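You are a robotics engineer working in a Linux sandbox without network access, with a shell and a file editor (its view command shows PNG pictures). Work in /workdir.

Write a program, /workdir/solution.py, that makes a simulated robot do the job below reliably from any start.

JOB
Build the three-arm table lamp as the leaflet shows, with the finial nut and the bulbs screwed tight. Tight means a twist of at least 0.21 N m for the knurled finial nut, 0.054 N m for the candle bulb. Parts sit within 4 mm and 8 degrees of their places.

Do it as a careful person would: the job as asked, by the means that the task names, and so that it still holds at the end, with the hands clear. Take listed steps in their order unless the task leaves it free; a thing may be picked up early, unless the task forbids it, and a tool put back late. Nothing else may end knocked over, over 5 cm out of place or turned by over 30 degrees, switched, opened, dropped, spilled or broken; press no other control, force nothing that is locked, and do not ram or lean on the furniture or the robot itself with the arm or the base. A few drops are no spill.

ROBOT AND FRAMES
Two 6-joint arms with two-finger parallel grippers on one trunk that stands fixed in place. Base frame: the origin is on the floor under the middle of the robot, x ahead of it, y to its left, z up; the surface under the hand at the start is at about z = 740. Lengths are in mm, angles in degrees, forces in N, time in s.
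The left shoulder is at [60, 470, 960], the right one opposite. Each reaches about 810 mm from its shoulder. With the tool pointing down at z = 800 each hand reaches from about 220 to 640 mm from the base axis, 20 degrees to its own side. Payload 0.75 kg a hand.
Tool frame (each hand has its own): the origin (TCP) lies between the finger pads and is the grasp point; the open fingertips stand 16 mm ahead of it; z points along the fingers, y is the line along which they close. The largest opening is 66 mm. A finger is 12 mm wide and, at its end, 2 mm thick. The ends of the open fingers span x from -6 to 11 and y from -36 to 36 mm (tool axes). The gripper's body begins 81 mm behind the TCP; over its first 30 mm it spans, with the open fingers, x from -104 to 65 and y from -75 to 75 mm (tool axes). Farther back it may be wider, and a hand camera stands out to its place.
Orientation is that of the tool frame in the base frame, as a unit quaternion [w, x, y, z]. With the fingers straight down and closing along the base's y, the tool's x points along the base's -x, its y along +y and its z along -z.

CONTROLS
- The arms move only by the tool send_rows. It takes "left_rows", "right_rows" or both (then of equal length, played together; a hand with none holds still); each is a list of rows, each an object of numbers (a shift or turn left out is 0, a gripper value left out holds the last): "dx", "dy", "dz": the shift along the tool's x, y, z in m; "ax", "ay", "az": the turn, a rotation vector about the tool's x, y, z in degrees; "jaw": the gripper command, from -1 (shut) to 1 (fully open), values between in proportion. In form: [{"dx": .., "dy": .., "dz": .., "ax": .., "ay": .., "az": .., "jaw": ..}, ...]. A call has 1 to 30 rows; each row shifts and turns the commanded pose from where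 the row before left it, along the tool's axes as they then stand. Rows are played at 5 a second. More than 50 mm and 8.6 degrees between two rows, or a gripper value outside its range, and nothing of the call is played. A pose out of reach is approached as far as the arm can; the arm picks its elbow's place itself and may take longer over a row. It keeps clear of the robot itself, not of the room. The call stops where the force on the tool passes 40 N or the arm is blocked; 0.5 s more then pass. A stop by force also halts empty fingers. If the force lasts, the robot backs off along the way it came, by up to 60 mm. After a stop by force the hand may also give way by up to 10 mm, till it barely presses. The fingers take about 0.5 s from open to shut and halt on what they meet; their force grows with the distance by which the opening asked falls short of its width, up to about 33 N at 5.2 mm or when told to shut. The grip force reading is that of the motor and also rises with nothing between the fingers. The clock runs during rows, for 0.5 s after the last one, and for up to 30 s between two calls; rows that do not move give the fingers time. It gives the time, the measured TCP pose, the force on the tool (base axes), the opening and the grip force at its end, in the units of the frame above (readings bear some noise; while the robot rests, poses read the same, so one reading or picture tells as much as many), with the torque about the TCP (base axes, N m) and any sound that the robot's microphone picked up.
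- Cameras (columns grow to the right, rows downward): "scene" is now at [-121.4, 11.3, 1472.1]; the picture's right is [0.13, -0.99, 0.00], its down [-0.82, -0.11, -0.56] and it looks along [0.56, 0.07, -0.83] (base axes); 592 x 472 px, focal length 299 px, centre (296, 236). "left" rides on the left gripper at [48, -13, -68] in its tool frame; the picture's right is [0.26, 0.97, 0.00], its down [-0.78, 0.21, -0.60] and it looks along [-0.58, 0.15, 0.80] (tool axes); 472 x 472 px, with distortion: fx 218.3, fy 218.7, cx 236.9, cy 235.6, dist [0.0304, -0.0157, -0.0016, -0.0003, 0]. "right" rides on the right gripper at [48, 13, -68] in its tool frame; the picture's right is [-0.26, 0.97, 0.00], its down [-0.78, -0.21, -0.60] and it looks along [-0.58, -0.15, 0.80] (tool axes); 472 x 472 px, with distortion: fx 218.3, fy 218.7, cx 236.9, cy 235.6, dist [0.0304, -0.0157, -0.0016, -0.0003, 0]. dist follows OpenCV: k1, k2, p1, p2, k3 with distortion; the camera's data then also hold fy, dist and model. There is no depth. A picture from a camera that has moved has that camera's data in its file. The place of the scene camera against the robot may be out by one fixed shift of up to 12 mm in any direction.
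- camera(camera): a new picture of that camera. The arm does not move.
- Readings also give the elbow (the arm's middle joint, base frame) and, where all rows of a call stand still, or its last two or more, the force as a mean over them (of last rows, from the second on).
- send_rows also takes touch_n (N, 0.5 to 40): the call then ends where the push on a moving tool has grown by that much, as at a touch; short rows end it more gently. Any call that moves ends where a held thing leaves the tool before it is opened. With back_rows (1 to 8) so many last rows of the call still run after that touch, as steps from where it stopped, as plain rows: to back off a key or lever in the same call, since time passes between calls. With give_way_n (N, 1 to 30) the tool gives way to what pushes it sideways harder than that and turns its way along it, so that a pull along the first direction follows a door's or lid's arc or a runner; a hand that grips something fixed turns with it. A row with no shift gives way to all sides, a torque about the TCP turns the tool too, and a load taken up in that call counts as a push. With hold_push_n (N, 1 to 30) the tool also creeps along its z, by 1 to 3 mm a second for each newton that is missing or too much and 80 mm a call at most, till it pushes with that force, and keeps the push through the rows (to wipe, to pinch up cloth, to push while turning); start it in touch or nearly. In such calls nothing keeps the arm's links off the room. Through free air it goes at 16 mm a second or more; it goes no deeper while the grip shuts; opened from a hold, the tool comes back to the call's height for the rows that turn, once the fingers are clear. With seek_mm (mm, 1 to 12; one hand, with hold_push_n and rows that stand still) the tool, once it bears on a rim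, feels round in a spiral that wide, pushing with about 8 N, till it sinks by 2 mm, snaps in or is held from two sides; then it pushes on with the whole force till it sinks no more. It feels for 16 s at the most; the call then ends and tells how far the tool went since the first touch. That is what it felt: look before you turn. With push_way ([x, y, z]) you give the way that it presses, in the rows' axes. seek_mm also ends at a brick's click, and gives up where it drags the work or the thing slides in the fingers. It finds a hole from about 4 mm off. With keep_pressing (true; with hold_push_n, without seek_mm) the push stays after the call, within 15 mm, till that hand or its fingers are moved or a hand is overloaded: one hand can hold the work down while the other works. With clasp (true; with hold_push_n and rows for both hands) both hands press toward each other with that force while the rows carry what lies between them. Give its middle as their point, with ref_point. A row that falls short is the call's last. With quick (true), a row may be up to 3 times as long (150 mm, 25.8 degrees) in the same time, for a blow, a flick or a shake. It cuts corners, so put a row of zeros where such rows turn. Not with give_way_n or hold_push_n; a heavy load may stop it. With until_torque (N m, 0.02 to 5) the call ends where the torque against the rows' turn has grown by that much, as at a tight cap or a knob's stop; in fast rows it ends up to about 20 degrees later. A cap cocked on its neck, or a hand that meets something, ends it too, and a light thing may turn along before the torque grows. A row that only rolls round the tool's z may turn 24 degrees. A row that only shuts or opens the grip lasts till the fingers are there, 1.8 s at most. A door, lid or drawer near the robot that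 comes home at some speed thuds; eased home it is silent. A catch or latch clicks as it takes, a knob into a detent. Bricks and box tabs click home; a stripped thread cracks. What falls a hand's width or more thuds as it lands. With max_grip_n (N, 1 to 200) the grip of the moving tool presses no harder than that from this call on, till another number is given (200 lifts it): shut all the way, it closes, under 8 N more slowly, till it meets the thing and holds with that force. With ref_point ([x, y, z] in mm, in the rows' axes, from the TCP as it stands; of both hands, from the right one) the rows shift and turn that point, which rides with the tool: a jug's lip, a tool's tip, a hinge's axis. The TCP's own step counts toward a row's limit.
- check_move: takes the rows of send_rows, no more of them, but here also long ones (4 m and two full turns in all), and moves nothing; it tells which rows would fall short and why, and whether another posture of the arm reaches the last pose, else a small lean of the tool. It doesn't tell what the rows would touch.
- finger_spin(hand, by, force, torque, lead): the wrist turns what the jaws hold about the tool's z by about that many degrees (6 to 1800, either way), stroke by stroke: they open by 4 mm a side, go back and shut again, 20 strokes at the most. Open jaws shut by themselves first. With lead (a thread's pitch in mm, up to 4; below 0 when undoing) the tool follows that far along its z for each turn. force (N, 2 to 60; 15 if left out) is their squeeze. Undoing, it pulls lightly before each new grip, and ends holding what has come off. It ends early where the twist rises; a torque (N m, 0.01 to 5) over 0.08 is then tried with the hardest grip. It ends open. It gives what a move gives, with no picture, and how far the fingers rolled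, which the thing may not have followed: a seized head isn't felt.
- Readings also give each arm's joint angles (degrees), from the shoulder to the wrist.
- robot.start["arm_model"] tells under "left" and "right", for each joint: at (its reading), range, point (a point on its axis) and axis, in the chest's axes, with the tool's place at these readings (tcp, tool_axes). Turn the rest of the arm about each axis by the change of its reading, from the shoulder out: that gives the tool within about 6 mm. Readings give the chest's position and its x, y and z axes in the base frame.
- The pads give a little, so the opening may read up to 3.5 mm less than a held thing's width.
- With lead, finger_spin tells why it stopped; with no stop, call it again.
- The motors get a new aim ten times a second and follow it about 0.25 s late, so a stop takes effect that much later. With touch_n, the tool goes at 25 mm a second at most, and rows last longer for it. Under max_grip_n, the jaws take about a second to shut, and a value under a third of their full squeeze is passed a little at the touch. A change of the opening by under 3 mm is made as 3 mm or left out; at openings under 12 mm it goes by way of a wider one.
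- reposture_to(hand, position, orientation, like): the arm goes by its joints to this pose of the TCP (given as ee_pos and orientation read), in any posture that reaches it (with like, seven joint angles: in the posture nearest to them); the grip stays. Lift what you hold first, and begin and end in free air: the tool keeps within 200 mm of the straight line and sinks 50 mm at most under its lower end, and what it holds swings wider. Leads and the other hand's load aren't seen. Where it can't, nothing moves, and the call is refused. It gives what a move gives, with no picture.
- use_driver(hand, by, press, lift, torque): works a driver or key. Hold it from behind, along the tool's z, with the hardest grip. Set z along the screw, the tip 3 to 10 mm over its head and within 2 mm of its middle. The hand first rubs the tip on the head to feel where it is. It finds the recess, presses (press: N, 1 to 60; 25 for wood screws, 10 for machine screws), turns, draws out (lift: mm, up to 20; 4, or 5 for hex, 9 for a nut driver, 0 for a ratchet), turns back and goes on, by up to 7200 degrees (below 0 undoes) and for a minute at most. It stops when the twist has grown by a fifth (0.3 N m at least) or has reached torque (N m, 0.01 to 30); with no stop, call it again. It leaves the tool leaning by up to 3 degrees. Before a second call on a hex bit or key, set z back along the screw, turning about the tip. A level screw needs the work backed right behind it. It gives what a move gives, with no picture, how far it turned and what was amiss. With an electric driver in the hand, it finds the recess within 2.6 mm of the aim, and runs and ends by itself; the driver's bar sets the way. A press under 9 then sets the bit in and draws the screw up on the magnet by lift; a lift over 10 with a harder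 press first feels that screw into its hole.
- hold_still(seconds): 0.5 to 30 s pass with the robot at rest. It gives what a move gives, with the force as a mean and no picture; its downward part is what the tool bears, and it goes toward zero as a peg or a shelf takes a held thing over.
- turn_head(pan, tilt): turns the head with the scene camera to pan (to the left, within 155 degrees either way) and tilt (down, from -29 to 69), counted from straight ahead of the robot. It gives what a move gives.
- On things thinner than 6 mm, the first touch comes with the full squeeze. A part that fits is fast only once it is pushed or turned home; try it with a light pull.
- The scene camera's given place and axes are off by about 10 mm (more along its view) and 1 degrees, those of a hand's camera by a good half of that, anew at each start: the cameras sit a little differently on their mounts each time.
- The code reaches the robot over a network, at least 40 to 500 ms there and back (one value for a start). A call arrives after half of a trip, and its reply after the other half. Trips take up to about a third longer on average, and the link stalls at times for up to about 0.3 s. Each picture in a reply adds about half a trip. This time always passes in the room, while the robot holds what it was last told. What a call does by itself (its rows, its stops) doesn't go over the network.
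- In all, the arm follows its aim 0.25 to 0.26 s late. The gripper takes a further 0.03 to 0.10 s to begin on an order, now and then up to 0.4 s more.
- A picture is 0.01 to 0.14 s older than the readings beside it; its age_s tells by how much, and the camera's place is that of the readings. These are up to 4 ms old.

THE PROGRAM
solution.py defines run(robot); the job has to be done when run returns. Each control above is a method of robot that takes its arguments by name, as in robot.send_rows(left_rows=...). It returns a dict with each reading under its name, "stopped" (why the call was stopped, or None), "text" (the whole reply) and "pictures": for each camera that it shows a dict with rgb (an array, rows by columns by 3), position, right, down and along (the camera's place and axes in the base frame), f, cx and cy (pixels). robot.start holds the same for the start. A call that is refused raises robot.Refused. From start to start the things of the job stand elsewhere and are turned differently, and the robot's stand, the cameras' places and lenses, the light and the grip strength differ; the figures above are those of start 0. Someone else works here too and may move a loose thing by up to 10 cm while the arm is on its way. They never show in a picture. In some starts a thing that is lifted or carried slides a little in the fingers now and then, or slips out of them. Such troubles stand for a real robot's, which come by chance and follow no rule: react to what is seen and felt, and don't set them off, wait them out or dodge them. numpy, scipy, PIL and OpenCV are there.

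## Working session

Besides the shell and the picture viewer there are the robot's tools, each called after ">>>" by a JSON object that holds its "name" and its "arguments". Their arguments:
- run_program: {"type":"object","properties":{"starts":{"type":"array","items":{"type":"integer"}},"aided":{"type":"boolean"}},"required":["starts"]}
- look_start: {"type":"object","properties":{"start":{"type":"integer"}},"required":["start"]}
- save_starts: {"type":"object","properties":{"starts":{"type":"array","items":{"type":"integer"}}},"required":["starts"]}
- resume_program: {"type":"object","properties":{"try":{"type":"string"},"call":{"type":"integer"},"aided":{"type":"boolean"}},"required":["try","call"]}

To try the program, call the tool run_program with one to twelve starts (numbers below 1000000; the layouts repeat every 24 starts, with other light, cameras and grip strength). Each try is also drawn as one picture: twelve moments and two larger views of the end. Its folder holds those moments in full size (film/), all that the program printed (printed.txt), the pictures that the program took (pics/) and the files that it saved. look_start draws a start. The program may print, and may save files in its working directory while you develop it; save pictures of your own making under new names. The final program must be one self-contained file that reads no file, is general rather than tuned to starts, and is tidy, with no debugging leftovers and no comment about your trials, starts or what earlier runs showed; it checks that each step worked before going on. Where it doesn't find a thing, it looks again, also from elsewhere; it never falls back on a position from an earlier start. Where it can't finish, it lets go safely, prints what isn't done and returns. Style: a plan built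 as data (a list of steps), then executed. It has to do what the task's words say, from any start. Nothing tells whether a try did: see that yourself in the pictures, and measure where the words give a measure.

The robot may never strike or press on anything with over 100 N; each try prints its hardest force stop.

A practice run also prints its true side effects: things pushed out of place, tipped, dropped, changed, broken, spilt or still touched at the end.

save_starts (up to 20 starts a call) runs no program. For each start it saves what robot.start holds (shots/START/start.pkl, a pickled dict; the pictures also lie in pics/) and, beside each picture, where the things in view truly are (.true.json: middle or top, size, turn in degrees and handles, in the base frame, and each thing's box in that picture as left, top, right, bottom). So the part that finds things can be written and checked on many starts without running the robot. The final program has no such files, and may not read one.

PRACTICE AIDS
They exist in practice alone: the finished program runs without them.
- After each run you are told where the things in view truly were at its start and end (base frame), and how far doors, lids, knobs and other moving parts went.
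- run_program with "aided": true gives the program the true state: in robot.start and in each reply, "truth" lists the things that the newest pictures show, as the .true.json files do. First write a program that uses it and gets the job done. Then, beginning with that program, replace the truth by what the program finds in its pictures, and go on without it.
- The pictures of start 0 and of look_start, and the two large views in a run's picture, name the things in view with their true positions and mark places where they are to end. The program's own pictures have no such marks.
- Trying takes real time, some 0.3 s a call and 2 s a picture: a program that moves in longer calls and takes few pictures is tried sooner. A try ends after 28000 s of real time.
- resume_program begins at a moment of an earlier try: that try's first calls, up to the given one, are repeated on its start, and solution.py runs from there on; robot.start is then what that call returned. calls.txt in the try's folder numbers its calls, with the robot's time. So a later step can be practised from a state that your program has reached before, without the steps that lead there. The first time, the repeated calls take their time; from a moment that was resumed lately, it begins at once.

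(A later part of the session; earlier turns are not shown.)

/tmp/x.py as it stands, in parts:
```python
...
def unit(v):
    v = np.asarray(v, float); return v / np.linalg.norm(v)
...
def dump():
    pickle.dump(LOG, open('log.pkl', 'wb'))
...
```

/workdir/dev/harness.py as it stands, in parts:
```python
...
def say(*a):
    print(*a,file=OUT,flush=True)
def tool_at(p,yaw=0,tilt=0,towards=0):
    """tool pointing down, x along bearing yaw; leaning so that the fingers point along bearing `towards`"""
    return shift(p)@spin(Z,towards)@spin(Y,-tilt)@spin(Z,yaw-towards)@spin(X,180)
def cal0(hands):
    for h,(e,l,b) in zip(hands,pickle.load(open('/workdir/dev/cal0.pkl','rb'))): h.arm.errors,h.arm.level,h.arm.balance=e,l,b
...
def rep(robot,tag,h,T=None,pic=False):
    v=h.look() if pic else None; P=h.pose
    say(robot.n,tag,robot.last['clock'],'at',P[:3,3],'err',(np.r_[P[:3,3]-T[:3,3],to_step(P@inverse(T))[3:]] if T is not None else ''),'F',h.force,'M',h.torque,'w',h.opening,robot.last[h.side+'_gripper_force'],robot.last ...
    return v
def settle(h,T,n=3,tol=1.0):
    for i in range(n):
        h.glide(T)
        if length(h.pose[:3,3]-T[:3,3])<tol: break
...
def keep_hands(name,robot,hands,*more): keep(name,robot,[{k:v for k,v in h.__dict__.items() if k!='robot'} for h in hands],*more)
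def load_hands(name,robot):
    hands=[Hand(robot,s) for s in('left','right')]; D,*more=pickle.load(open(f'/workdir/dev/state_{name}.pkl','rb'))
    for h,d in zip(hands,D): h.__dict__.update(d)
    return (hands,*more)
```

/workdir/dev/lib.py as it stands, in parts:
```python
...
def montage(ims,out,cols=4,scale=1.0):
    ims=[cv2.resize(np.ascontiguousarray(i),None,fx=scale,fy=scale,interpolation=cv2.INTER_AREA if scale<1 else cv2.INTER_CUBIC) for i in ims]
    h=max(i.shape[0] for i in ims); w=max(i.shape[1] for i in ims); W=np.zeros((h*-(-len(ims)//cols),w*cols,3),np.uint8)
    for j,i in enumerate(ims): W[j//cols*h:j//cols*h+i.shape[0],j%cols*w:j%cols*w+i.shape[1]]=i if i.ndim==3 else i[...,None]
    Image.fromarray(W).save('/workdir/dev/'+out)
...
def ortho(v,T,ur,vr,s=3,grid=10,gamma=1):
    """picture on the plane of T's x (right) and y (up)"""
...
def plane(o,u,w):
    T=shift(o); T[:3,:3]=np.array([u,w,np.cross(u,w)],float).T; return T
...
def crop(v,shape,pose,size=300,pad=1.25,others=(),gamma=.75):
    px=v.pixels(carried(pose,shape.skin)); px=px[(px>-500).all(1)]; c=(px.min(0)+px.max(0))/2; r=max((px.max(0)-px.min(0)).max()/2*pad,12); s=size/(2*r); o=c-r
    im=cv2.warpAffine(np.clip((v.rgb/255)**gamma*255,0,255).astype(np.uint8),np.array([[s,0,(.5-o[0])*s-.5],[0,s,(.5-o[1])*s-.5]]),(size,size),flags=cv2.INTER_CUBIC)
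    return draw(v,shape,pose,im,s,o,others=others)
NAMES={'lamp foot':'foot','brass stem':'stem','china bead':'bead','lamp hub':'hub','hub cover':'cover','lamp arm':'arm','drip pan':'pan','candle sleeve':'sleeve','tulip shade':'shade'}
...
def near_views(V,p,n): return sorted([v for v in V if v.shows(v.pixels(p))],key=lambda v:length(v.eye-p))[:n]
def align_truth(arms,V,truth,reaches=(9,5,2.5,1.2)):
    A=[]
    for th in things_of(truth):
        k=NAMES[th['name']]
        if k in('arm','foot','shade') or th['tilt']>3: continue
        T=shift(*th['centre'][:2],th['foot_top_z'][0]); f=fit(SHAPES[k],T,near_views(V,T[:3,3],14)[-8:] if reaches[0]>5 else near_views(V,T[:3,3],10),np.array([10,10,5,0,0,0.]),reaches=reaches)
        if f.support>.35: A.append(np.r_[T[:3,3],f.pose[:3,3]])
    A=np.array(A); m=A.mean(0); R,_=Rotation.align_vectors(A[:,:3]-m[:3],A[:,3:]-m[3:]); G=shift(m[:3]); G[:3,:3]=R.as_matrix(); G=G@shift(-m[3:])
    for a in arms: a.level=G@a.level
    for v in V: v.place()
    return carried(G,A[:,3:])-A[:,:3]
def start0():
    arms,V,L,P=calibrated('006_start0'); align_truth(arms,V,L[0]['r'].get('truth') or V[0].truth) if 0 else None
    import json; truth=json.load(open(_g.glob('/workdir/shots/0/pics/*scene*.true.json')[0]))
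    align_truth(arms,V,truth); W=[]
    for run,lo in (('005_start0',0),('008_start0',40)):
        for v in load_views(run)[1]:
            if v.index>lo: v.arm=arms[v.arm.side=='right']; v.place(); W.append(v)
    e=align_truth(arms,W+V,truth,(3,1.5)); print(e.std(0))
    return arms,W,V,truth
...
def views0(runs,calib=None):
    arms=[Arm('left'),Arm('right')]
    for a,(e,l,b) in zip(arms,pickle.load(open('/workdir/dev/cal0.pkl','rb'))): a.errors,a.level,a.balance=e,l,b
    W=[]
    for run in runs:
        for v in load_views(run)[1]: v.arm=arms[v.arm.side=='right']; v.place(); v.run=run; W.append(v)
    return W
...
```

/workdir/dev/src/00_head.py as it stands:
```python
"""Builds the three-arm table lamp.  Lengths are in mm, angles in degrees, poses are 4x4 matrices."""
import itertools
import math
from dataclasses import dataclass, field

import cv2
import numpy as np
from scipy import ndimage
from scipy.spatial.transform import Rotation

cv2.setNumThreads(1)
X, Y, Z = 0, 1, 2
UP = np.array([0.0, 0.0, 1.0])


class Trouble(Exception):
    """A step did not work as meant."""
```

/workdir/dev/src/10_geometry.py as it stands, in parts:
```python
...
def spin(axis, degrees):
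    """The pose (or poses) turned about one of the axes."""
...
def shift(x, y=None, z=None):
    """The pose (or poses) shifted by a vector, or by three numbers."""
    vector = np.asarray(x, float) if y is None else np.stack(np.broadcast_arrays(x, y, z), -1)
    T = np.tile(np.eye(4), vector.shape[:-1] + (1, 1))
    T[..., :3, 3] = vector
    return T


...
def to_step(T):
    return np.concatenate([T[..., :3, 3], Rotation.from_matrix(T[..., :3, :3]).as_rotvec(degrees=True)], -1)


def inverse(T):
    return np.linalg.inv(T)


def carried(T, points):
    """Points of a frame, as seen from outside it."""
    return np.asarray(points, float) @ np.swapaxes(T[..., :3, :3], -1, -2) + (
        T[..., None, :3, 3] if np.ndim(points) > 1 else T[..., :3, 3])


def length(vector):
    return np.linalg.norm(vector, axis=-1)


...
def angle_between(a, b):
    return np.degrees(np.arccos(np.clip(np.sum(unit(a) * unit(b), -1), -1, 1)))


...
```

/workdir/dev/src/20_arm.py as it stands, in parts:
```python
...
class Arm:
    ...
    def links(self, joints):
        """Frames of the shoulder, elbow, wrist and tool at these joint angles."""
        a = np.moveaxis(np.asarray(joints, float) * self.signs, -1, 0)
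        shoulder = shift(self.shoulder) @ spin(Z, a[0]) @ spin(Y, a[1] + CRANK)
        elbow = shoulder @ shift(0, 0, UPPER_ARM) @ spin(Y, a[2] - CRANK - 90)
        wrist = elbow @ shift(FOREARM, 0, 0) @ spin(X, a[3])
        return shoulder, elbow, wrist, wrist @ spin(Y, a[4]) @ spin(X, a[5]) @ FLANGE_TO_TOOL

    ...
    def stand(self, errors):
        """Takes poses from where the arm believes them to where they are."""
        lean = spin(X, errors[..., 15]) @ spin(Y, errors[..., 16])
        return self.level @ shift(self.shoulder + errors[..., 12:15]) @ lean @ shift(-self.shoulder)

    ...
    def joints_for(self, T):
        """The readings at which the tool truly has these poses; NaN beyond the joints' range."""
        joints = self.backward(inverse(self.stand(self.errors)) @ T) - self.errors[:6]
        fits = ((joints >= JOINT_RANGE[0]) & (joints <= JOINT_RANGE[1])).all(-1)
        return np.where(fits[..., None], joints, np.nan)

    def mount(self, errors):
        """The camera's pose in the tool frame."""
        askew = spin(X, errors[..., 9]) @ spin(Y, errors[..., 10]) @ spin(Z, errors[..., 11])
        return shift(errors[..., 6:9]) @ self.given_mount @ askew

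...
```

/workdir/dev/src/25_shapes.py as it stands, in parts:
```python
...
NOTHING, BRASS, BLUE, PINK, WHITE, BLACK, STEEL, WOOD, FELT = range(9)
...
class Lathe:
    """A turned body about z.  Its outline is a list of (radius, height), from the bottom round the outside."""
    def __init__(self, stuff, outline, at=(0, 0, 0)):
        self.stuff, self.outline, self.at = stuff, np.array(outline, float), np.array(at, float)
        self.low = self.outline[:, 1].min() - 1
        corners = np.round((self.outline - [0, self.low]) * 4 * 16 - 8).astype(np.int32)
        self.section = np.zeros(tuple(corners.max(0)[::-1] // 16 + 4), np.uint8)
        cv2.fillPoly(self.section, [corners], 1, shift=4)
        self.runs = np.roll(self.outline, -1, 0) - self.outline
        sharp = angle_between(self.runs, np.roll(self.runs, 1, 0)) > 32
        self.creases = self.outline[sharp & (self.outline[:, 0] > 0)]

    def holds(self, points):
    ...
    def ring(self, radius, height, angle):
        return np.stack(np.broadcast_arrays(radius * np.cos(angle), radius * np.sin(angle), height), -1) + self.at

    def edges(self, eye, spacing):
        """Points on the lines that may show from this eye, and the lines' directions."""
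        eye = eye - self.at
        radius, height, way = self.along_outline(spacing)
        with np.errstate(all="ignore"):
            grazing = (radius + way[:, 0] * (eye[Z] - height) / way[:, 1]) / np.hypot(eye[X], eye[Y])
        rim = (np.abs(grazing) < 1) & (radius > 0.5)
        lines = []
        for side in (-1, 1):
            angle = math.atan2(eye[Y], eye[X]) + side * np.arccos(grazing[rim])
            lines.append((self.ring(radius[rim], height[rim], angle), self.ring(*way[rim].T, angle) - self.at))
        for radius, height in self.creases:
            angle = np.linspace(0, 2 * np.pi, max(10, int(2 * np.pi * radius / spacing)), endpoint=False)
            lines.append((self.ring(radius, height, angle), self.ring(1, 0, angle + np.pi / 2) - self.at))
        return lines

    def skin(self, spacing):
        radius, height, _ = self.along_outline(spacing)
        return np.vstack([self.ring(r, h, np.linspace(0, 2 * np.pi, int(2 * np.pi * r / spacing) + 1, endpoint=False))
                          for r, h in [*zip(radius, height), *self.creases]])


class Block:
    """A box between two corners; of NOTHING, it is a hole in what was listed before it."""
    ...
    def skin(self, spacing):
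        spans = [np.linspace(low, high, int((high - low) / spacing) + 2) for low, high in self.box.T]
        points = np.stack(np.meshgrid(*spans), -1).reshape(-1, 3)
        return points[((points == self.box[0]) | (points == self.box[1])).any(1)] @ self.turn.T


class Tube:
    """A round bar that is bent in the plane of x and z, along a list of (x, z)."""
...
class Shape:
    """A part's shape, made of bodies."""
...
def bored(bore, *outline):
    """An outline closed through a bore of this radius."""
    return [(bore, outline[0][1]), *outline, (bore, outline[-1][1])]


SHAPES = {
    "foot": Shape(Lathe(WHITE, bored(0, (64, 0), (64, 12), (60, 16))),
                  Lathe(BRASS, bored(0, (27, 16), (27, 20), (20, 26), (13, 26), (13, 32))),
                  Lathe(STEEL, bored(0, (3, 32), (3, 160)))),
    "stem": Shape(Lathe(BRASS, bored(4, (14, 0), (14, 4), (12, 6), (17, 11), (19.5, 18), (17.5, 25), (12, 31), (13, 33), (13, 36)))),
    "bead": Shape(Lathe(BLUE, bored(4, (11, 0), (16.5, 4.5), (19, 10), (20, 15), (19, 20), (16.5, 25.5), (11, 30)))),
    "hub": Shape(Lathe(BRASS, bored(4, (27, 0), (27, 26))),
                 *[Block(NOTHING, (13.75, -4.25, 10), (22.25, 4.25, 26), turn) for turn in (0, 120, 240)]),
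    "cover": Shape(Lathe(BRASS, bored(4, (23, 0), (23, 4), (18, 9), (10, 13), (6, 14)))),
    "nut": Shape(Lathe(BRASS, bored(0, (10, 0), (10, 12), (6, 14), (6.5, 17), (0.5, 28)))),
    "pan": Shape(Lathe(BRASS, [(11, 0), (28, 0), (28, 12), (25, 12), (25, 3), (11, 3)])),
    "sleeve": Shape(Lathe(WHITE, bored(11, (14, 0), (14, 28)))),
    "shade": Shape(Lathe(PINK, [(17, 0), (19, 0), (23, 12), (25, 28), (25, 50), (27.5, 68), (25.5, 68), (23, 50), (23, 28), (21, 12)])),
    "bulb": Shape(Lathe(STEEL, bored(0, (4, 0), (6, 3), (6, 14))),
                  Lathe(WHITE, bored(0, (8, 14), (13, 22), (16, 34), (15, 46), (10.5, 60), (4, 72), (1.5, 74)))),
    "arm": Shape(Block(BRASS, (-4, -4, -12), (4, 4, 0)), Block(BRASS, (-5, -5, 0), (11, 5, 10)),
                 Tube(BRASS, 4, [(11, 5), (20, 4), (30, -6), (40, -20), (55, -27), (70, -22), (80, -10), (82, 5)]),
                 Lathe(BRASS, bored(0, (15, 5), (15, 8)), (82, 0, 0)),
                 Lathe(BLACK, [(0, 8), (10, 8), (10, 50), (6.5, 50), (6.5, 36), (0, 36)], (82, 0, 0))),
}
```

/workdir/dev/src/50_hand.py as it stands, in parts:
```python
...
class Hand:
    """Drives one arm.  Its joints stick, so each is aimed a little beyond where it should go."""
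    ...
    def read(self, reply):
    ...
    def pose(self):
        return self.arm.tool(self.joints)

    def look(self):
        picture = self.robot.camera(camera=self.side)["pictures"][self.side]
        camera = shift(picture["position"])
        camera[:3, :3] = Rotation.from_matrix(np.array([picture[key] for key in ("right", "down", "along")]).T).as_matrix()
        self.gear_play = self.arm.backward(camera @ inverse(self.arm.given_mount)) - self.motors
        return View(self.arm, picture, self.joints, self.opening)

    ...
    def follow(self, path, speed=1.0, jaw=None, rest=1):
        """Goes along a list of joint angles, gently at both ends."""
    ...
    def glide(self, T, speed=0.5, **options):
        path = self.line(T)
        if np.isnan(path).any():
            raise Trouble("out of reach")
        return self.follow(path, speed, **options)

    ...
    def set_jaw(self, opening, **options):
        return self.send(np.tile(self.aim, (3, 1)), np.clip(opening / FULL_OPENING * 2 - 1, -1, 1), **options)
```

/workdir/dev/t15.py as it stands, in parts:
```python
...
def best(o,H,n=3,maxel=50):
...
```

View /workdir/dev/a.png

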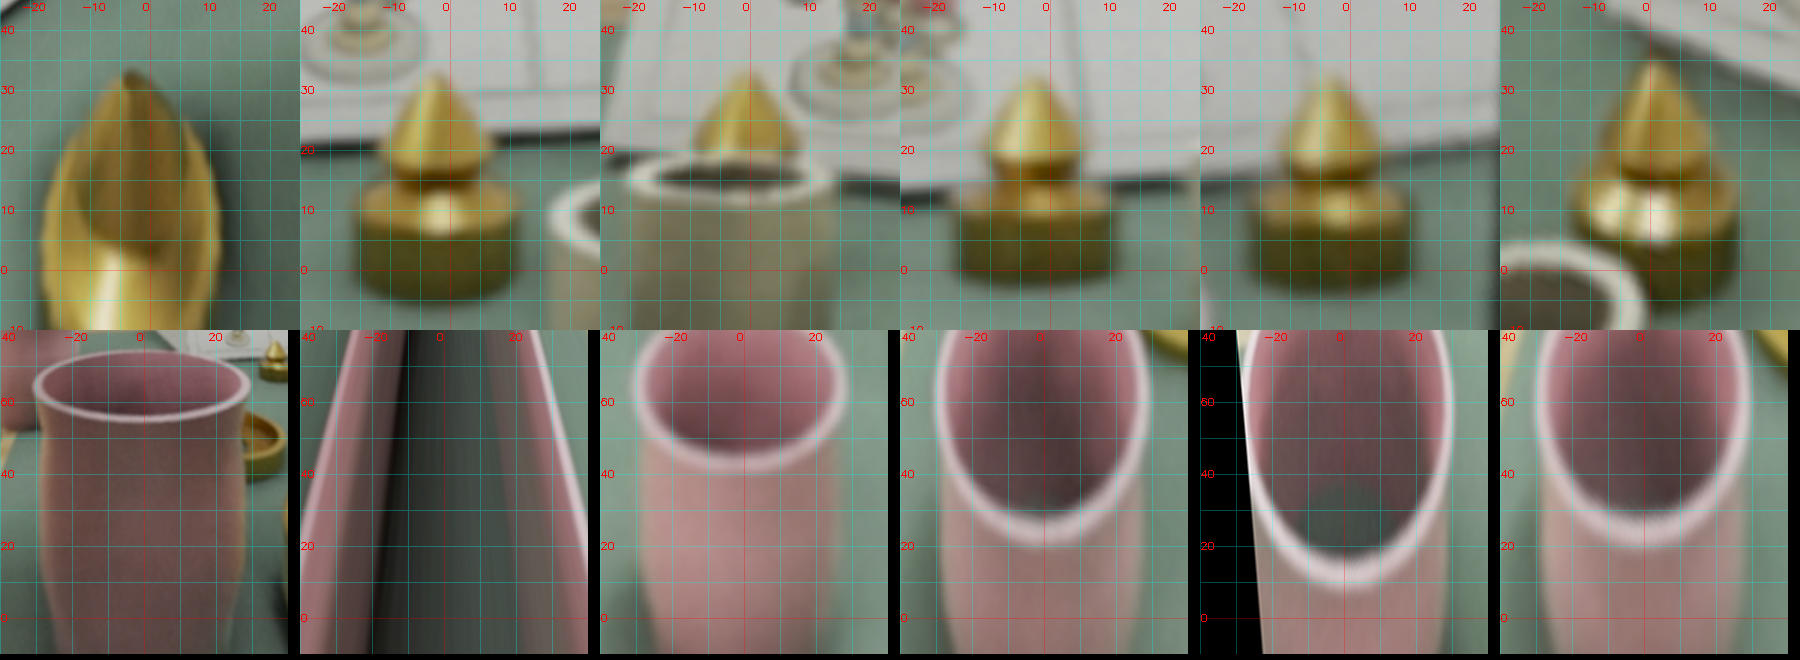

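```bash
cd /workdir/dev; python3 - <<'E'
s=open('src/25_shapes.py').read()
s=s.replace('''        sharp = angle_between(self.runs, np.roll(self.runs, 1, 0)) > 32
        self.creases = self.outline[sharp & (self.outline[:, 0] > 0)]
''','''        self.sharp = angle_between(self.runs, np.roll(self.runs, 1, 0)) > 40
''')
s=s.replace('''        for radius, height in self.creases:
            angle = np.linspace(0, 2 * np.pi, max(10, int(2 * np.pi * radius / spacing)), endpoint=False)
            lines.append((self.ring(radius, height, angle), self.ring(1, 0, angle + np.pi / 2) - self.at))
''','''        for k in np.flatnonzero(self.outline[:, 0] > 0):
            radius, height = self.outline[k]
            angle = np.linspace(0, 2 * np.pi, max(10, int(2 * np.pi * radius / spacing)), endpoint=False)
            if not self.sharp[k]:
                outward = eye[X] * np.cos(angle) + eye[Y] * np.sin(angle) - radius
                before, after = (outward * run[1] - (eye[Z] - height) * run[0] for run in self.runs[[k - 1, k]])
                angle = angle[before * after < 0]
            lines.append((self.ring(radius, height, angle), self.ring(1, 0, angle + np.pi / 2) - self.at))
''')
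s=s.replace("[*zip(radius, height), *self.creases]","[*zip(radius, height), *self.outline[self.sharp]]")
s=s[:s.index('SHAPES = {')]+'''SHAPES = {
    "foot": Shape(Lathe(WHITE, bored(0, (66, 0), (66, 18))),
                  Lathe(BRASS, bored(0, (32, 18), (32, 19), (21, 30), (17.4, 30), (17.4, 34))),
                  Lathe(STEEL, bored(0, (3.5, 34), (3.5, 160)))),
    "stem": Shape(Lathe(BRASS, bored(4, (14.3, 0), (14.3, 4.7), (12, 6), (19, 11), (20.6, 18), (18.5, 25.9), (11.3, 30.7),
                                     (13.2, 33.4), (13.2, 36)))),
    "bead": Shape(Lathe(BLUE, bored(4, (12, 0), (16.6, 4.4), (19.2, 10), (20.2, 15), (19.6, 21), (17, 25.6), (12.5, 30)))),
    "hub": Shape(Lathe(BRASS, bored(4, (27.4, 0), (27.4, 26))),
                 *[Block(NOTHING, (14.1, -3.9, 10), (21.9, 3.9, 26), turn) for turn in (0, 120, 240)]),
    "cover": Shape(Lathe(BRASS, bored(4, (23.5, 0), (23.5, 7.8), (18.2, 10), (10, 13), (6, 14.2)))),
    "nut": Shape(Lathe(BRASS, bored(0, (14, 0), (14, 10), (6.3, 15), (8.7, 19.5), (6, 26), (0.8, 34)))),
    "pan": Shape(Lathe(BRASS, [(11, 0), (29.2, 0), (29.2, 11.6), (25.8, 11.6), (25.8, 3.4), (11, 3.4)])),
    "sleeve": Shape(Lathe(WHITE, bored(11, (14.5, 0), (14.5, 28)))),
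    "shade": Shape(Lathe(PINK, [(19, 0), (21.5, 0), (25.5, 12), (27.3, 28), (27, 52), (28.8, 67.5), (26.3, 67.5), (24.5, 52),
                                (24.8, 28), (23, 12)])),
    "bulb": Shape(Lathe(STEEL, bored(0, (3, 0), (5.6, 3), (5.6, 14))),
                  Lathe(WHITE, bored(0, (9, 14), (14.5, 23), (17, 35), (16, 47), (11.5, 60), (5, 71), (1.5, 74)))),
    "arm": Shape(Block(BRASS, (-3.4, -3.4, -12), (3.4, 3.4, 0)), Block(BRASS, (-5.5, -5.5, 0), (11.5, 5.5, 9)),
                 Tube(BRASS, 4, [(11, 4.5), (22, 4), (29, -2), (37, -17), (48, -25), (62, -27), (74, -21), (82, -8), (83, 1)]),
                 Lathe(BRASS, bored(0, (15.5, 1), (15.5, 5)), (83, 0, 0)),
                 Lathe(BLACK, [(0, 5), (10, 5), (10, 45), (6.5, 45), (6.5, 31), (0, 31)], (83, 0, 0))),
}
'''
open('src/25_shapes.py','w').write(s)
E
cat > t30.py <<'E'
from lib import *
W=views0(['005_start0','006_start0','008_start0'])
ims=[]
def lying(p,b,r): return shift(p)@spin(Z,b)@spin(Y,90)@shift(0,0,-r)
for k,T,sp in (('nut',shift(590,101,749),[4,4,1,0,0,0]),('shade',shift(408,246,749),[3,3,1,0,0,0]),('bulb',lying([487,-346,766],195,35),[4,4,2,3,3,8]),('bulb',lying([586,-342,766],147,35),[4,4,2,3,3,8]),('arm',shift(383,-215,795)@spin(Z,-90),[3,3,2,2,2,3])):
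    S=SHAPES[k]; V=near_views(W,carried(T,S.middle),12); f=fit(S,T,V,np.array(sp,float)); print(k,f.pose[:3,3],f.pose[:3,2],f.pose[:3,0],f.support)
    ims+=[crop(v,S,f.pose) for v in V[:6]]
montage(ims,'a.png',6)
E
export OPENBLAS_NUM_THREADS=1; python3 t30.py
```

```text
nut [593.28 100.1  748.93] [-0.  0.  1.] [ 1. -0.  0.] 0.39386329620491206
shade [408.32 246.48 749.1 ] [-0. -0.  1.] [ 1. -0.  0.] 0.4279951455657225
bulb [ 521.91 -336.54  767.  ] [-0.97 -0.25 -0.06] [ 0.06  0.02 -1.  ] 0.42678686811899047
bulb [ 615.82 -366.18  767.02] [-0.79  0.61 -0.06] [ 0.05 -0.04 -1.  ] 0.529741341333749
arm [ 383.44 -216.02  793.58] [-0.  0.  1.] [ 0. -1.  0.] 0.3108187333496093
```

View /workdir/dev/a.png

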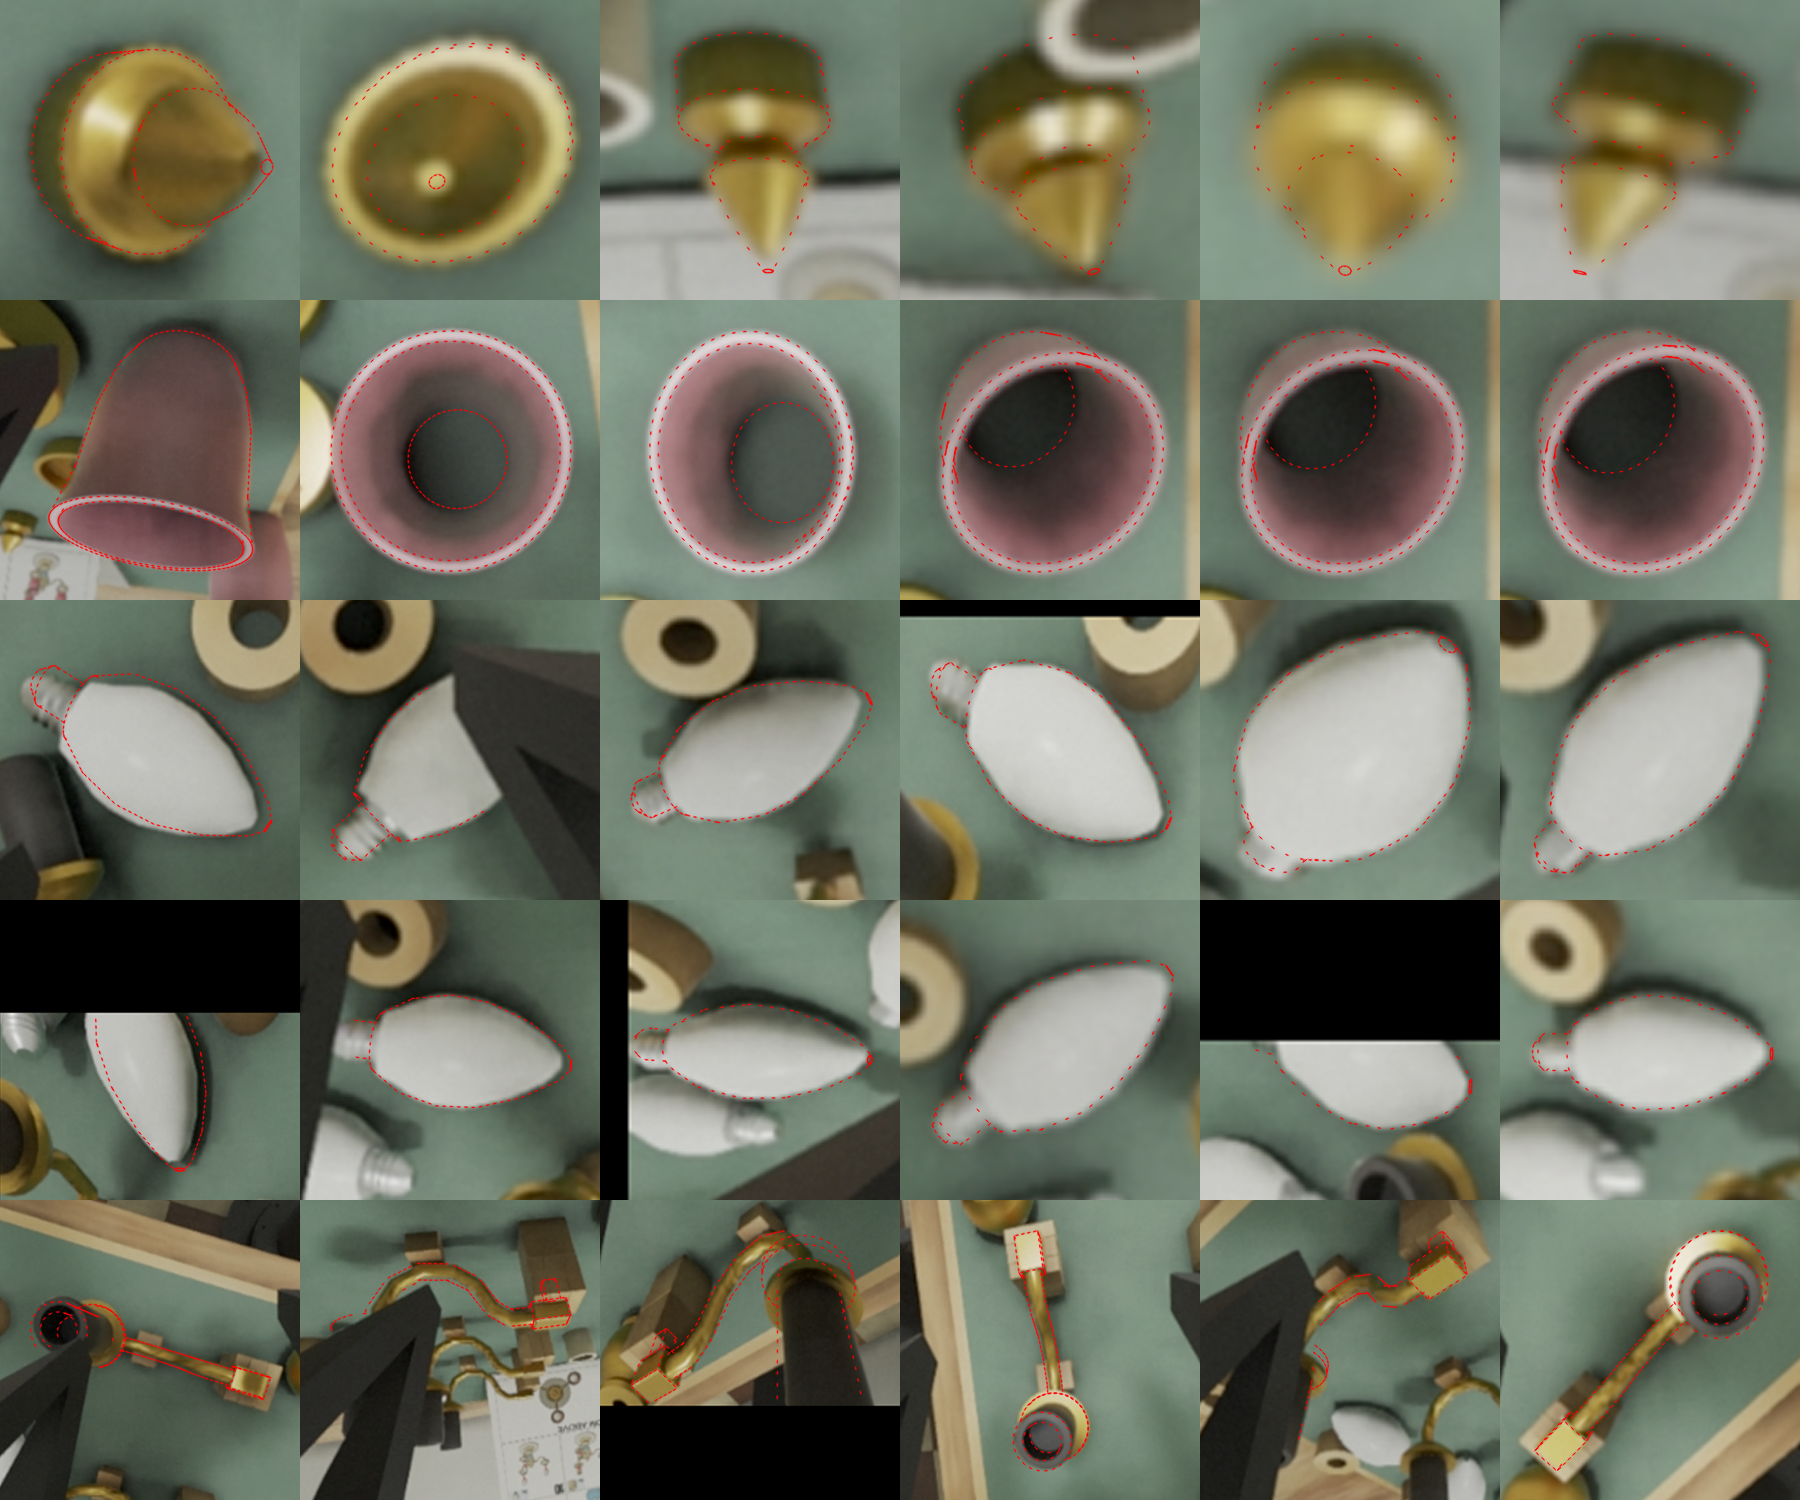

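```bash
cd /workdir/dev; cat > t31.py <<'E'
from lib import *
W=views0(['008_start0']); Ls=[v for v in W if v.arm.side=='left']; Rs=[v for v in W if v.arm.side=='right' and v.index<42]
ims=[]
for i in (0,2,4):
    l=Ls[i]; r=[v for v in Rs if v.index==l.index-1][0]; T=l.tool
    print(carried(inverse(T),r.eye))
    e=carried(inverse(T),r.eye)
    P=T@(plane([0,0,0],[1,0,0],[0,0,-1]) if abs(e[1])>abs(e[0]) else plane([0,0,0],[0,1,0],[0,0,-1]))
    ims.append(ortho(r,P,(-130,110),(-25,240),2.6,10,.45))
montage(ims,'a.png',3)
E
export OPENBLAS_NUM_THREADS=1; python3 t31.py
```

```text
[   5.4  -198.06  -20.74]
[-198.06   -8.1   -23.45]
[ -8.4  198.26 -25.06]
```

View /workdir/dev/a.png

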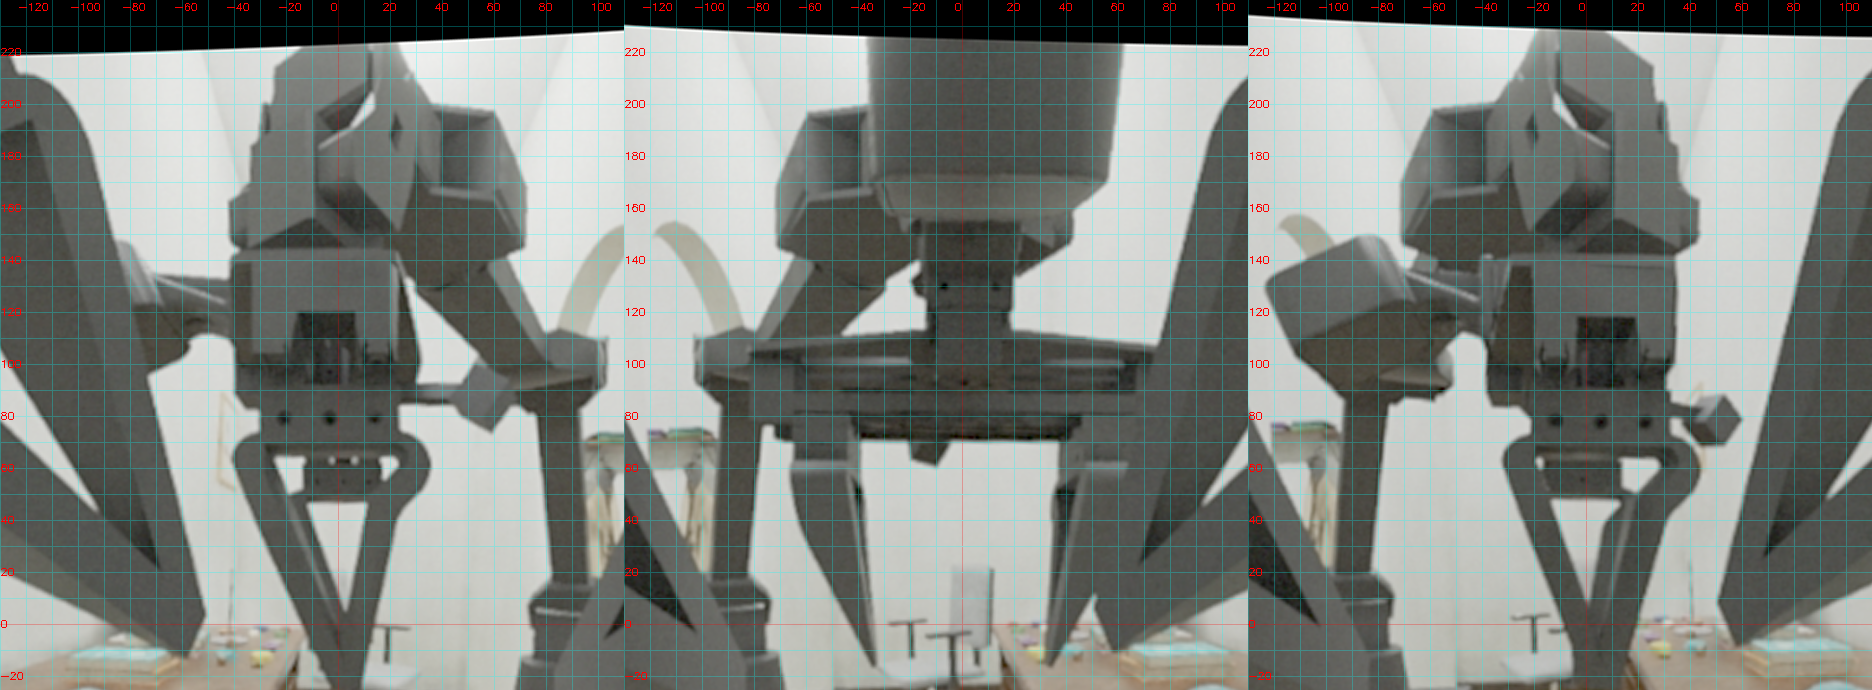

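```bash
cd /workdir/dev; sed -i 's/^from scipy.spatial.transform import Rotation/from scipy.spatial import ConvexHull, cKDTree\nfrom scipy.spatial.transform import Rotation/' src/00_head.py
cat > src/45_room.py <<'E'


# ------------------------------------------------------------------ keeping clear of things

def corners_of(low, high):
    return np.array(list(itertools.product(*zip(low, high))), float)


# The hand behind its fingers, as boxes in the tool frame: rail, body, camera and the housing opposite it.
HAND_BOXES = np.array([[(-30, -75, -112), (30, 75, -80)], [(-36, -33, -200), (36, 33, -80)],
                       [(30, -28, -92), (65, 28, -63)], [(-115, -26, -150), (-36, 26, -80)]], float)
HAND_CORNERS = np.vstack([corners_of(*box) for box in HAND_BOXES])
FINGER_CORNERS = np.vstack([corners_of((x0, y0, z), (x1, y1, z)) for z, x0, x1, y0, y1 in FINGER])
FINGER_PLANES = np.unique(ConvexHull(FINGER_CORNERS).equations.round(4), axis=0).astype(np.float32)
BODY_ALLOWANCE, LINK_RADIUS = 2.0, 45.0


def hand_gap(local, opening):
    """How far points of the tool frame are from the hand, at least."""
    local = local.astype(np.float32)
    mirrored = np.stack([local[..., X], np.abs(local[..., Y]) - opening / 2, local[..., Z]])
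    gap = (np.tensordot(FINGER_PLANES[:, :3], mirrored, 1).T + FINGER_PLANES[:, 3]).T.max(0)
    for low, high in HAND_BOXES.astype(np.float32):
        beyond = [np.maximum(low[k] - local[..., k], local[..., k] - high[k]) for k in range(3)]
        gap = np.minimum(gap, np.maximum.reduce(beyond) - BODY_ALLOWANCE)
    return gap


def hand_corners(opening):
    finger = FINGER_CORNERS + [0, opening / 2, 0]
    return np.vstack([finger, finger * [1, -1, 1], HAND_CORNERS + [0, 0, BODY_ALLOWANCE]])


class Obstacles:
    """Points that a hand has to keep away from, sorted into cells."""

    CELL, FAR = 14.0, 30.0

    def __init__(self, points, floor):
        self.floor, self.tree = floor, cKDTree(points)
        cells = np.floor(points / self.CELL).astype(int)
        keys = (cells - cells.min(0)) @ [1, 1000, 1000000]
        order = np.argsort(keys, kind="stable")
        _, first, counts = np.unique(keys[order], return_index=True, return_counts=True)
        self.centres = (cells[order[first]] + 0.5) * self.CELL
        self.members = points[order[first[:, None] + (np.arange(28) / 28 * counts[:, None]).astype(int)]]

    def gap(self, arm, joints, opening, load=None, enough=FAR):
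        """The smallest gap at each of these postures, up to what is enough.  The load is points in the tool frame."""
        _, elbow, wrist, tool = (arm.stand(arm.errors) @ link for link in arm.links(joints + arm.errors[:6]))
        corners = carried(tool, hand_corners(opening))
        gaps = np.minimum((corners[..., Z] - self.floor(corners)).min(1), enough)
        reach = enough + self.CELL * 0.87
        near = np.flatnonzero(((self.centres > corners.min((0, 1)) - reach) & (self.centres < corners.max((0, 1)) + reach)).all(1))
        back = inverse(tool)
        posture, cell = np.nonzero(hand_gap(carried(back, self.centres[near]), opening) < reach)
        if len(cell):
            np.minimum.at(gaps, posture, hand_gap(carried(back[posture], self.members[near[cell]]), opening).min(1))
        forearm = np.linspace(elbow[:, :3, 3], wrist[:, :3, 3], 8, axis=1)
        gaps = np.minimum(gaps, self.tree.query(forearm, distance_upper_bound=enough + LINK_RADIUS)[0].min(1) - LINK_RADIUS)
        if load is not None:
            points = carried(tool, load)
            gaps = np.minimum(gaps, (points[..., Z] - self.floor(points)).min(1))
            gaps = np.minimum(gaps, self.tree.query(points, distance_upper_bound=enough)[0].min(1) - 2)
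        return gaps


def effort(joints, others):
    """About how far, in mm, the hand sweeps between two postures."""
    return length((joints - others) * [8, 8, 6, 2.5, 3.5, 1.5])


def plan_route(arm, start, goal, gap_at, margin=16.0):
    """The corners of a way between two postures on which `gap_at` stays above the margin."""
    ends = np.array([start, goal])
    poses = arm.tool(ends)
    inward = unit((arm.shoulder - poses[:, :3, 3]) * [1, 1, 0])
    stops = [arm.joints_for(shift(inward * back + UP * lift) @ poses)
             for lift, back in itertools.product((0, 35, 80, 140, 200), (0, 50, 120, 200)) if lift or back]
    for turn, stretch in itertools.product(np.linspace(*np.sort(ends[:, 0]) + [-12, 12], 5), (-25, -5, 15)):
        stops.append([[turn, stretch, 85 - stretch, *ends[:, 3:].mean(0)], [turn, stretch, 85 - stretch, 0, 80, 0]])
    stops = np.vstack(stops)
    stops = stops[~np.isnan(stops).any(1)]
    at_ends = gap_at(ends)
    nodes, known = ends, {}

    def free(i, j):
        if (i, j) not in known:
            span = effort(nodes[i], nodes[j])
            along = np.linspace(0, span, int(span / 18) + 3)[1:-1]
            needed = np.full(len(along), margin)
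            for end, index, distance in ((0, i, along), (1, j, span - along)):
                if index == end:
                    needed = np.minimum(needed, at_ends[end] - 1.5 + 0.08 * distance)
            way = nodes[i] + np.outer(along / max(span, 1e-6), nodes[j] - nodes[i])
            known[i, j] = i == j or all((gap_at(way[k::3]) >= needed[k::3]).all() for k in range(min(3, len(way))))
        return known[i, j]

    if free(0, 1):
        return nodes[1:]
    nodes = np.vstack([ends, stops[gap_at(stops) >= margin + 3]])
    costs = effort(nodes[2:, None], nodes[2:]) + effort(start, nodes[2:])[:, None] + effort(goal, nodes[2:])
    for i, j in np.column_stack(np.unravel_index(np.argsort(costs, None), costs.shape)) + 2:
        if len(known) > 150:
            break
        if known.get((j, 1), True) and free(0, i) and free(j, 1) and free(i, j):
            return nodes[[i, j, 1]]
    raise Trouble("no free way")
E
cat >> harness.py <<'E'
@dataclass(eq=False)
class Thing:
    kind: str
    pose: np.ndarray
    @property
    def shape(s): return SHAPES[s.kind]
    def may_hide(s,eye,p,r):
        c=carried(s.pose,s.shape.middle); d=p-eye; t=np.clip((c-eye)@d/(d@d),0,1.2); return length(eye+t*d-c)<r+s.shape.reach
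def lying(p,b,r): return shift(p)@spin(Z,b)@spin(Y,90)@shift(0,0,-r)
def boxpts(lo,hi,s=4): return Block(1,lo,hi).skin(s)
def world0():
    T=json.load(open(_g.glob('/workdir/shots/0/pics/*scene*.true.json')[0]))['things']; W={}
    for t in T:
        k=NAMES[t['name']]; P=shift(*t['centre'][:2],t['foot_top_z'][0])@spin(Z,t['yaw'])
        if k=='arm': P=shift(t['centre'][0],-216,794)@spin(Z,-90)
        n=k if k not in('arm','pan','sleeve','shade') else k+str(sum(x.startswith(k) for x in W)); W[n]=Thing(k,P)
    W['nut']=Thing('nut',shift(593.3,100.1,749)); W['bulb0']=Thing('bulb',lying([487.5,-345.5,766],194.5,35)); W['bulb1']=Thing('bulb',lying([588,-345,766],142,35))
    C=[boxpts((x-11,-226,749),(x+11,-203,794)) for x in(383,478,573)]+[boxpts((x-16,-402,749),(x+16,-370,765)) for x in(393,488,583)]
    y,h=np.meshgrid(np.arange(-262,162,6.),np.arange(0,310,6.)); C.append(np.stack([645+h*.25,y,749+h],-1).reshape(-1,3))
    return W,np.vstack(C)
class Dev:
    def __init__(s,robot,name=None):
        s.robot=robot
        if name: s.hands,s.W,s.C,s.held=load_hands(name,robot); s.W={k:Thing(*v) for k,v in s.W.items()}
        else: s.hands=[Hand(robot,x) for x in('left','right')]; cal0(s.hands); s.W,s.C=world0(); s.held={}
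        s.L,s.R=s.hands
    def keep(s,name): keep_hands(name,s.robot,s.hands,{k:(t.kind,t.pose) for k,t in s.W.items()},s.C,s.held)
    def load(s,h):
        if h.side in s.held: n,G=s.held[h.side]; return carried(G,s.W[n].shape.skin[::5])
    def obstacles(s,h,without=()):
        o=s.hands[h is s.L]; hn=[v[0] for v in s.held.values()]
        P=[s.C]+[carried(t.pose,t.shape.skin) for n,t in s.W.items() if n not in without and n not in hn]
        P+=[carried(o.pose,boxpts(*b,9)) for b in HAND_BOXES]+[carried(o.pose,boxpts((-12,-45,-80),(15,45,16),9))]
        if s.load(o) is not None and s.held[o.side][0] not in without: P.append(carried(o.pose,s.load(o)))
        return Obstacles(np.vstack(P),lambda p:np.full(p.shape[:-1],749.))
    def travel(s,h,q,jaw=None,without=()):
        O=s.obstacles(h,without); op=66 if jaw else h.opening
        way=plan_route(h.arm,h.joints,q,lambda J:O.gap(h.arm,J,op,s.load(h)))
        pts=np.vstack([np.linspace(a,b,15)[1:] for a,b in zip([h.joints,*way],way)]); return h.follow(pts,jaw=jaw)
    def choose(s,h,poses,opening,without=(),cost=0,need=3,load=None):
        """poses: N x K x 4 x 4"""
        J=h.arm.joints_for(poses); ok=~np.isnan(J).any((1,2)); O=s.obstacles(h,without)
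        c=cost+np.maximum(0,35-J[...,2]).max(1)+np.maximum(0,25-J[...,4]).max(1)+.01*effort(J[:,0],h.joints)+np.maximum(0,np.abs(J[...,5])-140).max(1)*.3; best=None
        for i in np.flatnonzero(ok)[np.argsort(c[ok])][:400]:
            if best and c[i]>best[0]: break
            g=O.gap(h.arm,J[i],opening,load,12).min()
            if g>need and (best is None or c[i]+3*max(0,8-g)<best[0]): best=(c[i]+3*max(0,8-g),i,g)
        if best is None: raise Trouble('no pose')
        say('chose',best,J[best[1],-1]); return best[1]
    def view(s,h,p,dist,az,el,without=()):
        d=np.array([np.cos(np.radians(el))*np.cos(np.radians(az)),np.cos(np.radians(el))*np.sin(np.radians(az)),np.sin(np.radians(el))])
        C=plane(p+dist*d,unit(np.cross(UP,d)),np.cross(-d,unit(np.cross(UP,d))))
        r,u=[a.ravel() for a in np.meshgrid(np.arange(0,360,10),[12,22,32])]
        P=C@spin(Z,r)@spin(X,-u)@inverse(h.arm.mount(h.arm.errors))
        i=s.choose(h,P[:,None],66,without,cost=np.abs(u-22)*.2,need=10,load=s.load(h)); s.travel(h,h.arm.joints_for(P[i]),without=without); return h.look()
    def grips(s,p,tilts,depth=0):
        a,t,f=[x.ravel() for x in np.meshgrid(np.arange(0,360,10),tilts,[180,0])]
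        return np.array([tool_at(p,aa+ff,tt,aa) for aa,tt,ff in zip(a,t,f)])@shift(-3.0,0,-depth),t
    def pick(s,h,n,height,tilts,width,depth=4,P=None,force=200):
        t=s.W[n]
        G,tl=s.grips(carried(t.pose,[0,0,height]),tilts,depth) if P is None else (P,0)
        seq=np.stack([G@shift(0,0,-55),G@shift(0,0,-25),G],1); i=s.choose(h,seq,width,[n],cost=tl*.3,need=1.5); G0=inverse(t.pose)@G[i]
        s.travel(h,h.arm.joints_for(seq[i,0]),jaw=1); V=[h.look()]; h.glide(seq[i,1],jaw=width/33-1); V.append(h.look())
        f=fit(t.shape,t.pose,V,np.array([3,3,.3,0,0,2. if t.kind in('arm','bulb') else 0])); say(n,'fit',f.pose[:3,3]-t.pose[:3,3],f.support); t.pose=f.pose
        T=t.pose@G0; settle(h,T); rep(s.robot,'at',h,T,1); h.set_jaw(0,max_grip_n=force); rep(s.robot,'shut',h,T,1)
        s.held[h.side]=(n,inverse(h.pose)@t.pose); h.glide(shift(0,0,45)@h.pose,.3); s.inhand(h)
    def inhand(s,h,V=None,sp=(1.5,1,1.5,1,2,1)):
        n,G=s.held[h.side]; V=V or [(h.look(),h.pose)]
        f=fit(s.W[n].shape,G,[v for v,_ in V],np.array(sp,float),axes=np.eye(4),carriers=[c for _,c in V]); say(n,'in hand',to_step(f.pose@inverse(G)),f.support,'at',f.pose[:3,3]); s.held[h.side]=(n,f.pose)
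        s.pics=[crop(v,s.W[n].shape,c@f.pose) for v,c in V]
E
cat > t32.py <<'E'
exec(open('harness.py').read())
W,C=world0(); a=Arm('right'); t=time.time()
O=Obstacles(np.vstack([C]+[carried(t.pose,t.shape.skin) for t in W.values()]),lambda p:np.full(p.shape[:-1],749.)); print(time.time()-t,O.tree.n,len(O.centres),len(FINGER_PLANES))
q0=a.joints_for(tool_at([365,-169,820],180,0)); q1=a.joints_for(tool_at([560,0,850],200,45,40)); print(q0,q1)
t=time.time(); print(O.gap(a,np.linspace(q0,q1,20),66)); print(time.time()-t)
q1=a.joints_for(tool_at([560,-340,800],200,10,10))
t=time.time(); print(plan_route(a,q0,q1,lambda J:O.gap(a,J,66))); print(time.time()-t)
E
export OPENBLAS_NUM_THREADS=1; python3 t32.py
```

```text
0.013671159744262695 42368 1923 20
[ 44.62  26.87 100.19   0.    52.94  44.62] [44.06 50.02 62.63 -7.5  22.59 29.8 ]
[  9.7   11.72  14.95  21.76  30.    30.    28.26  21.2   17.19  16.96  16.26  14.92  12.97  10.46   7.42   3.9   -0.05  -4.39  -9.07 -14.05]
0.0033702850341796875
[[44.62 19.19 95.2   0.   65.61 44.62]
 [14.9  30.42 81.44 -1.   58.19 -4.64]
 [14.9  37.69 85.46 -1.16 46.89 -4.38]]
0.03881573677062988
```

```bash
cd /workdir/dev; cat >> harness.py <<'E'
def present(D,h,n_views,p=(330,0,1010),tilt=80):
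    """holds the part up between the arms and looks at it with the other hand"""
    o=D.hands[h is D.L]; n,G=D.held[h.side]; sg=1 if h is D.R else -1
    P=np.array([tool_at(p,a+f,t,a) for a in sg*np.arange(20,130,10) for t in (tilt-10,tilt,tilt+10) for f in (0,180)])
    i=D.choose(h,P[:,None],h.opening,load=D.load(h)); D.travel(h,h.arm.joints_for(P[i])); V=[(h.look(),h.pose)]
    for dist,az,el in n_views:
        try: V.append((D.view(o,carried(h.pose@G,D.W[n].shape.middle),dist,az,el),h.pose))
        except Trouble as e: say('no view',dist,az,el,e)
    return V
def place_choice(D,h,poses,yaws=np.arange(0,360,10),without=()):
    n,G=D.held[h.side]; seq=np.array([[P@spin(Z,y)@inverse(G) for P in poses] for y in yaws])
    i=D.choose(h,seq,h.opening+8,without,need=1); return seq[i]
E
cat > ../solution.py <<'E'
exec(open('/workdir/dev/harness.py').read())
def experiment(robot):
    D=Dev(robot); L,R=D.hands; F=D.W['foot']; F.pose=shift(434,-109,749)
    D.travel(R,R.arm.joints_for(tool_at([300,-400,1000],180)),jaw=1)
    top=carried(F.pose,[0,0,150]); V=[D.view(L,top,130,130,15),D.view(L,top,130,165,45)]
    D.travel(L,L.arm.joints_for(tool_at([300,300,1000],180)),jaw=1)
    V+=[D.view(R,top,120,-130,20),D.view(R,top,110,-100,70)]
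    f=fit(F.shape,F.pose,V,np.array([3,3,1,0,0,0.])); say('foot',f.pose[:3,3],f.support); F.pose=f.pose
    D.pick(R,'stem',19,[45,50],60)
    D.keep('b')
    V=present(D,R,[(130,100,0),(130,60,-25),(130,130,25)]); D.inhand(R,V); montage(D.pics,'b.png',4)
    D.travel(L,L.arm.joints_for(tool_at([300,300,1000],180)),jaw=1)
    seq=place_choice(D,R,[F.pose@shift(0,0,z) for z in (185,163,120,80,34)])
    D.travel(R,R.arm.joints_for(seq[0])); D.view(L,carried(F.pose,[0,0,165]),160,135,8)
    settle(R,seq[1],4,.5); rep(robot,'hover',R,seq[1],1); L.look(); D.inhand(R)
    D.keep('c'); pickle.dump(seq,open('/workdir/dev/seq.pkl','wb'))
E
```

```text
(no output)
```

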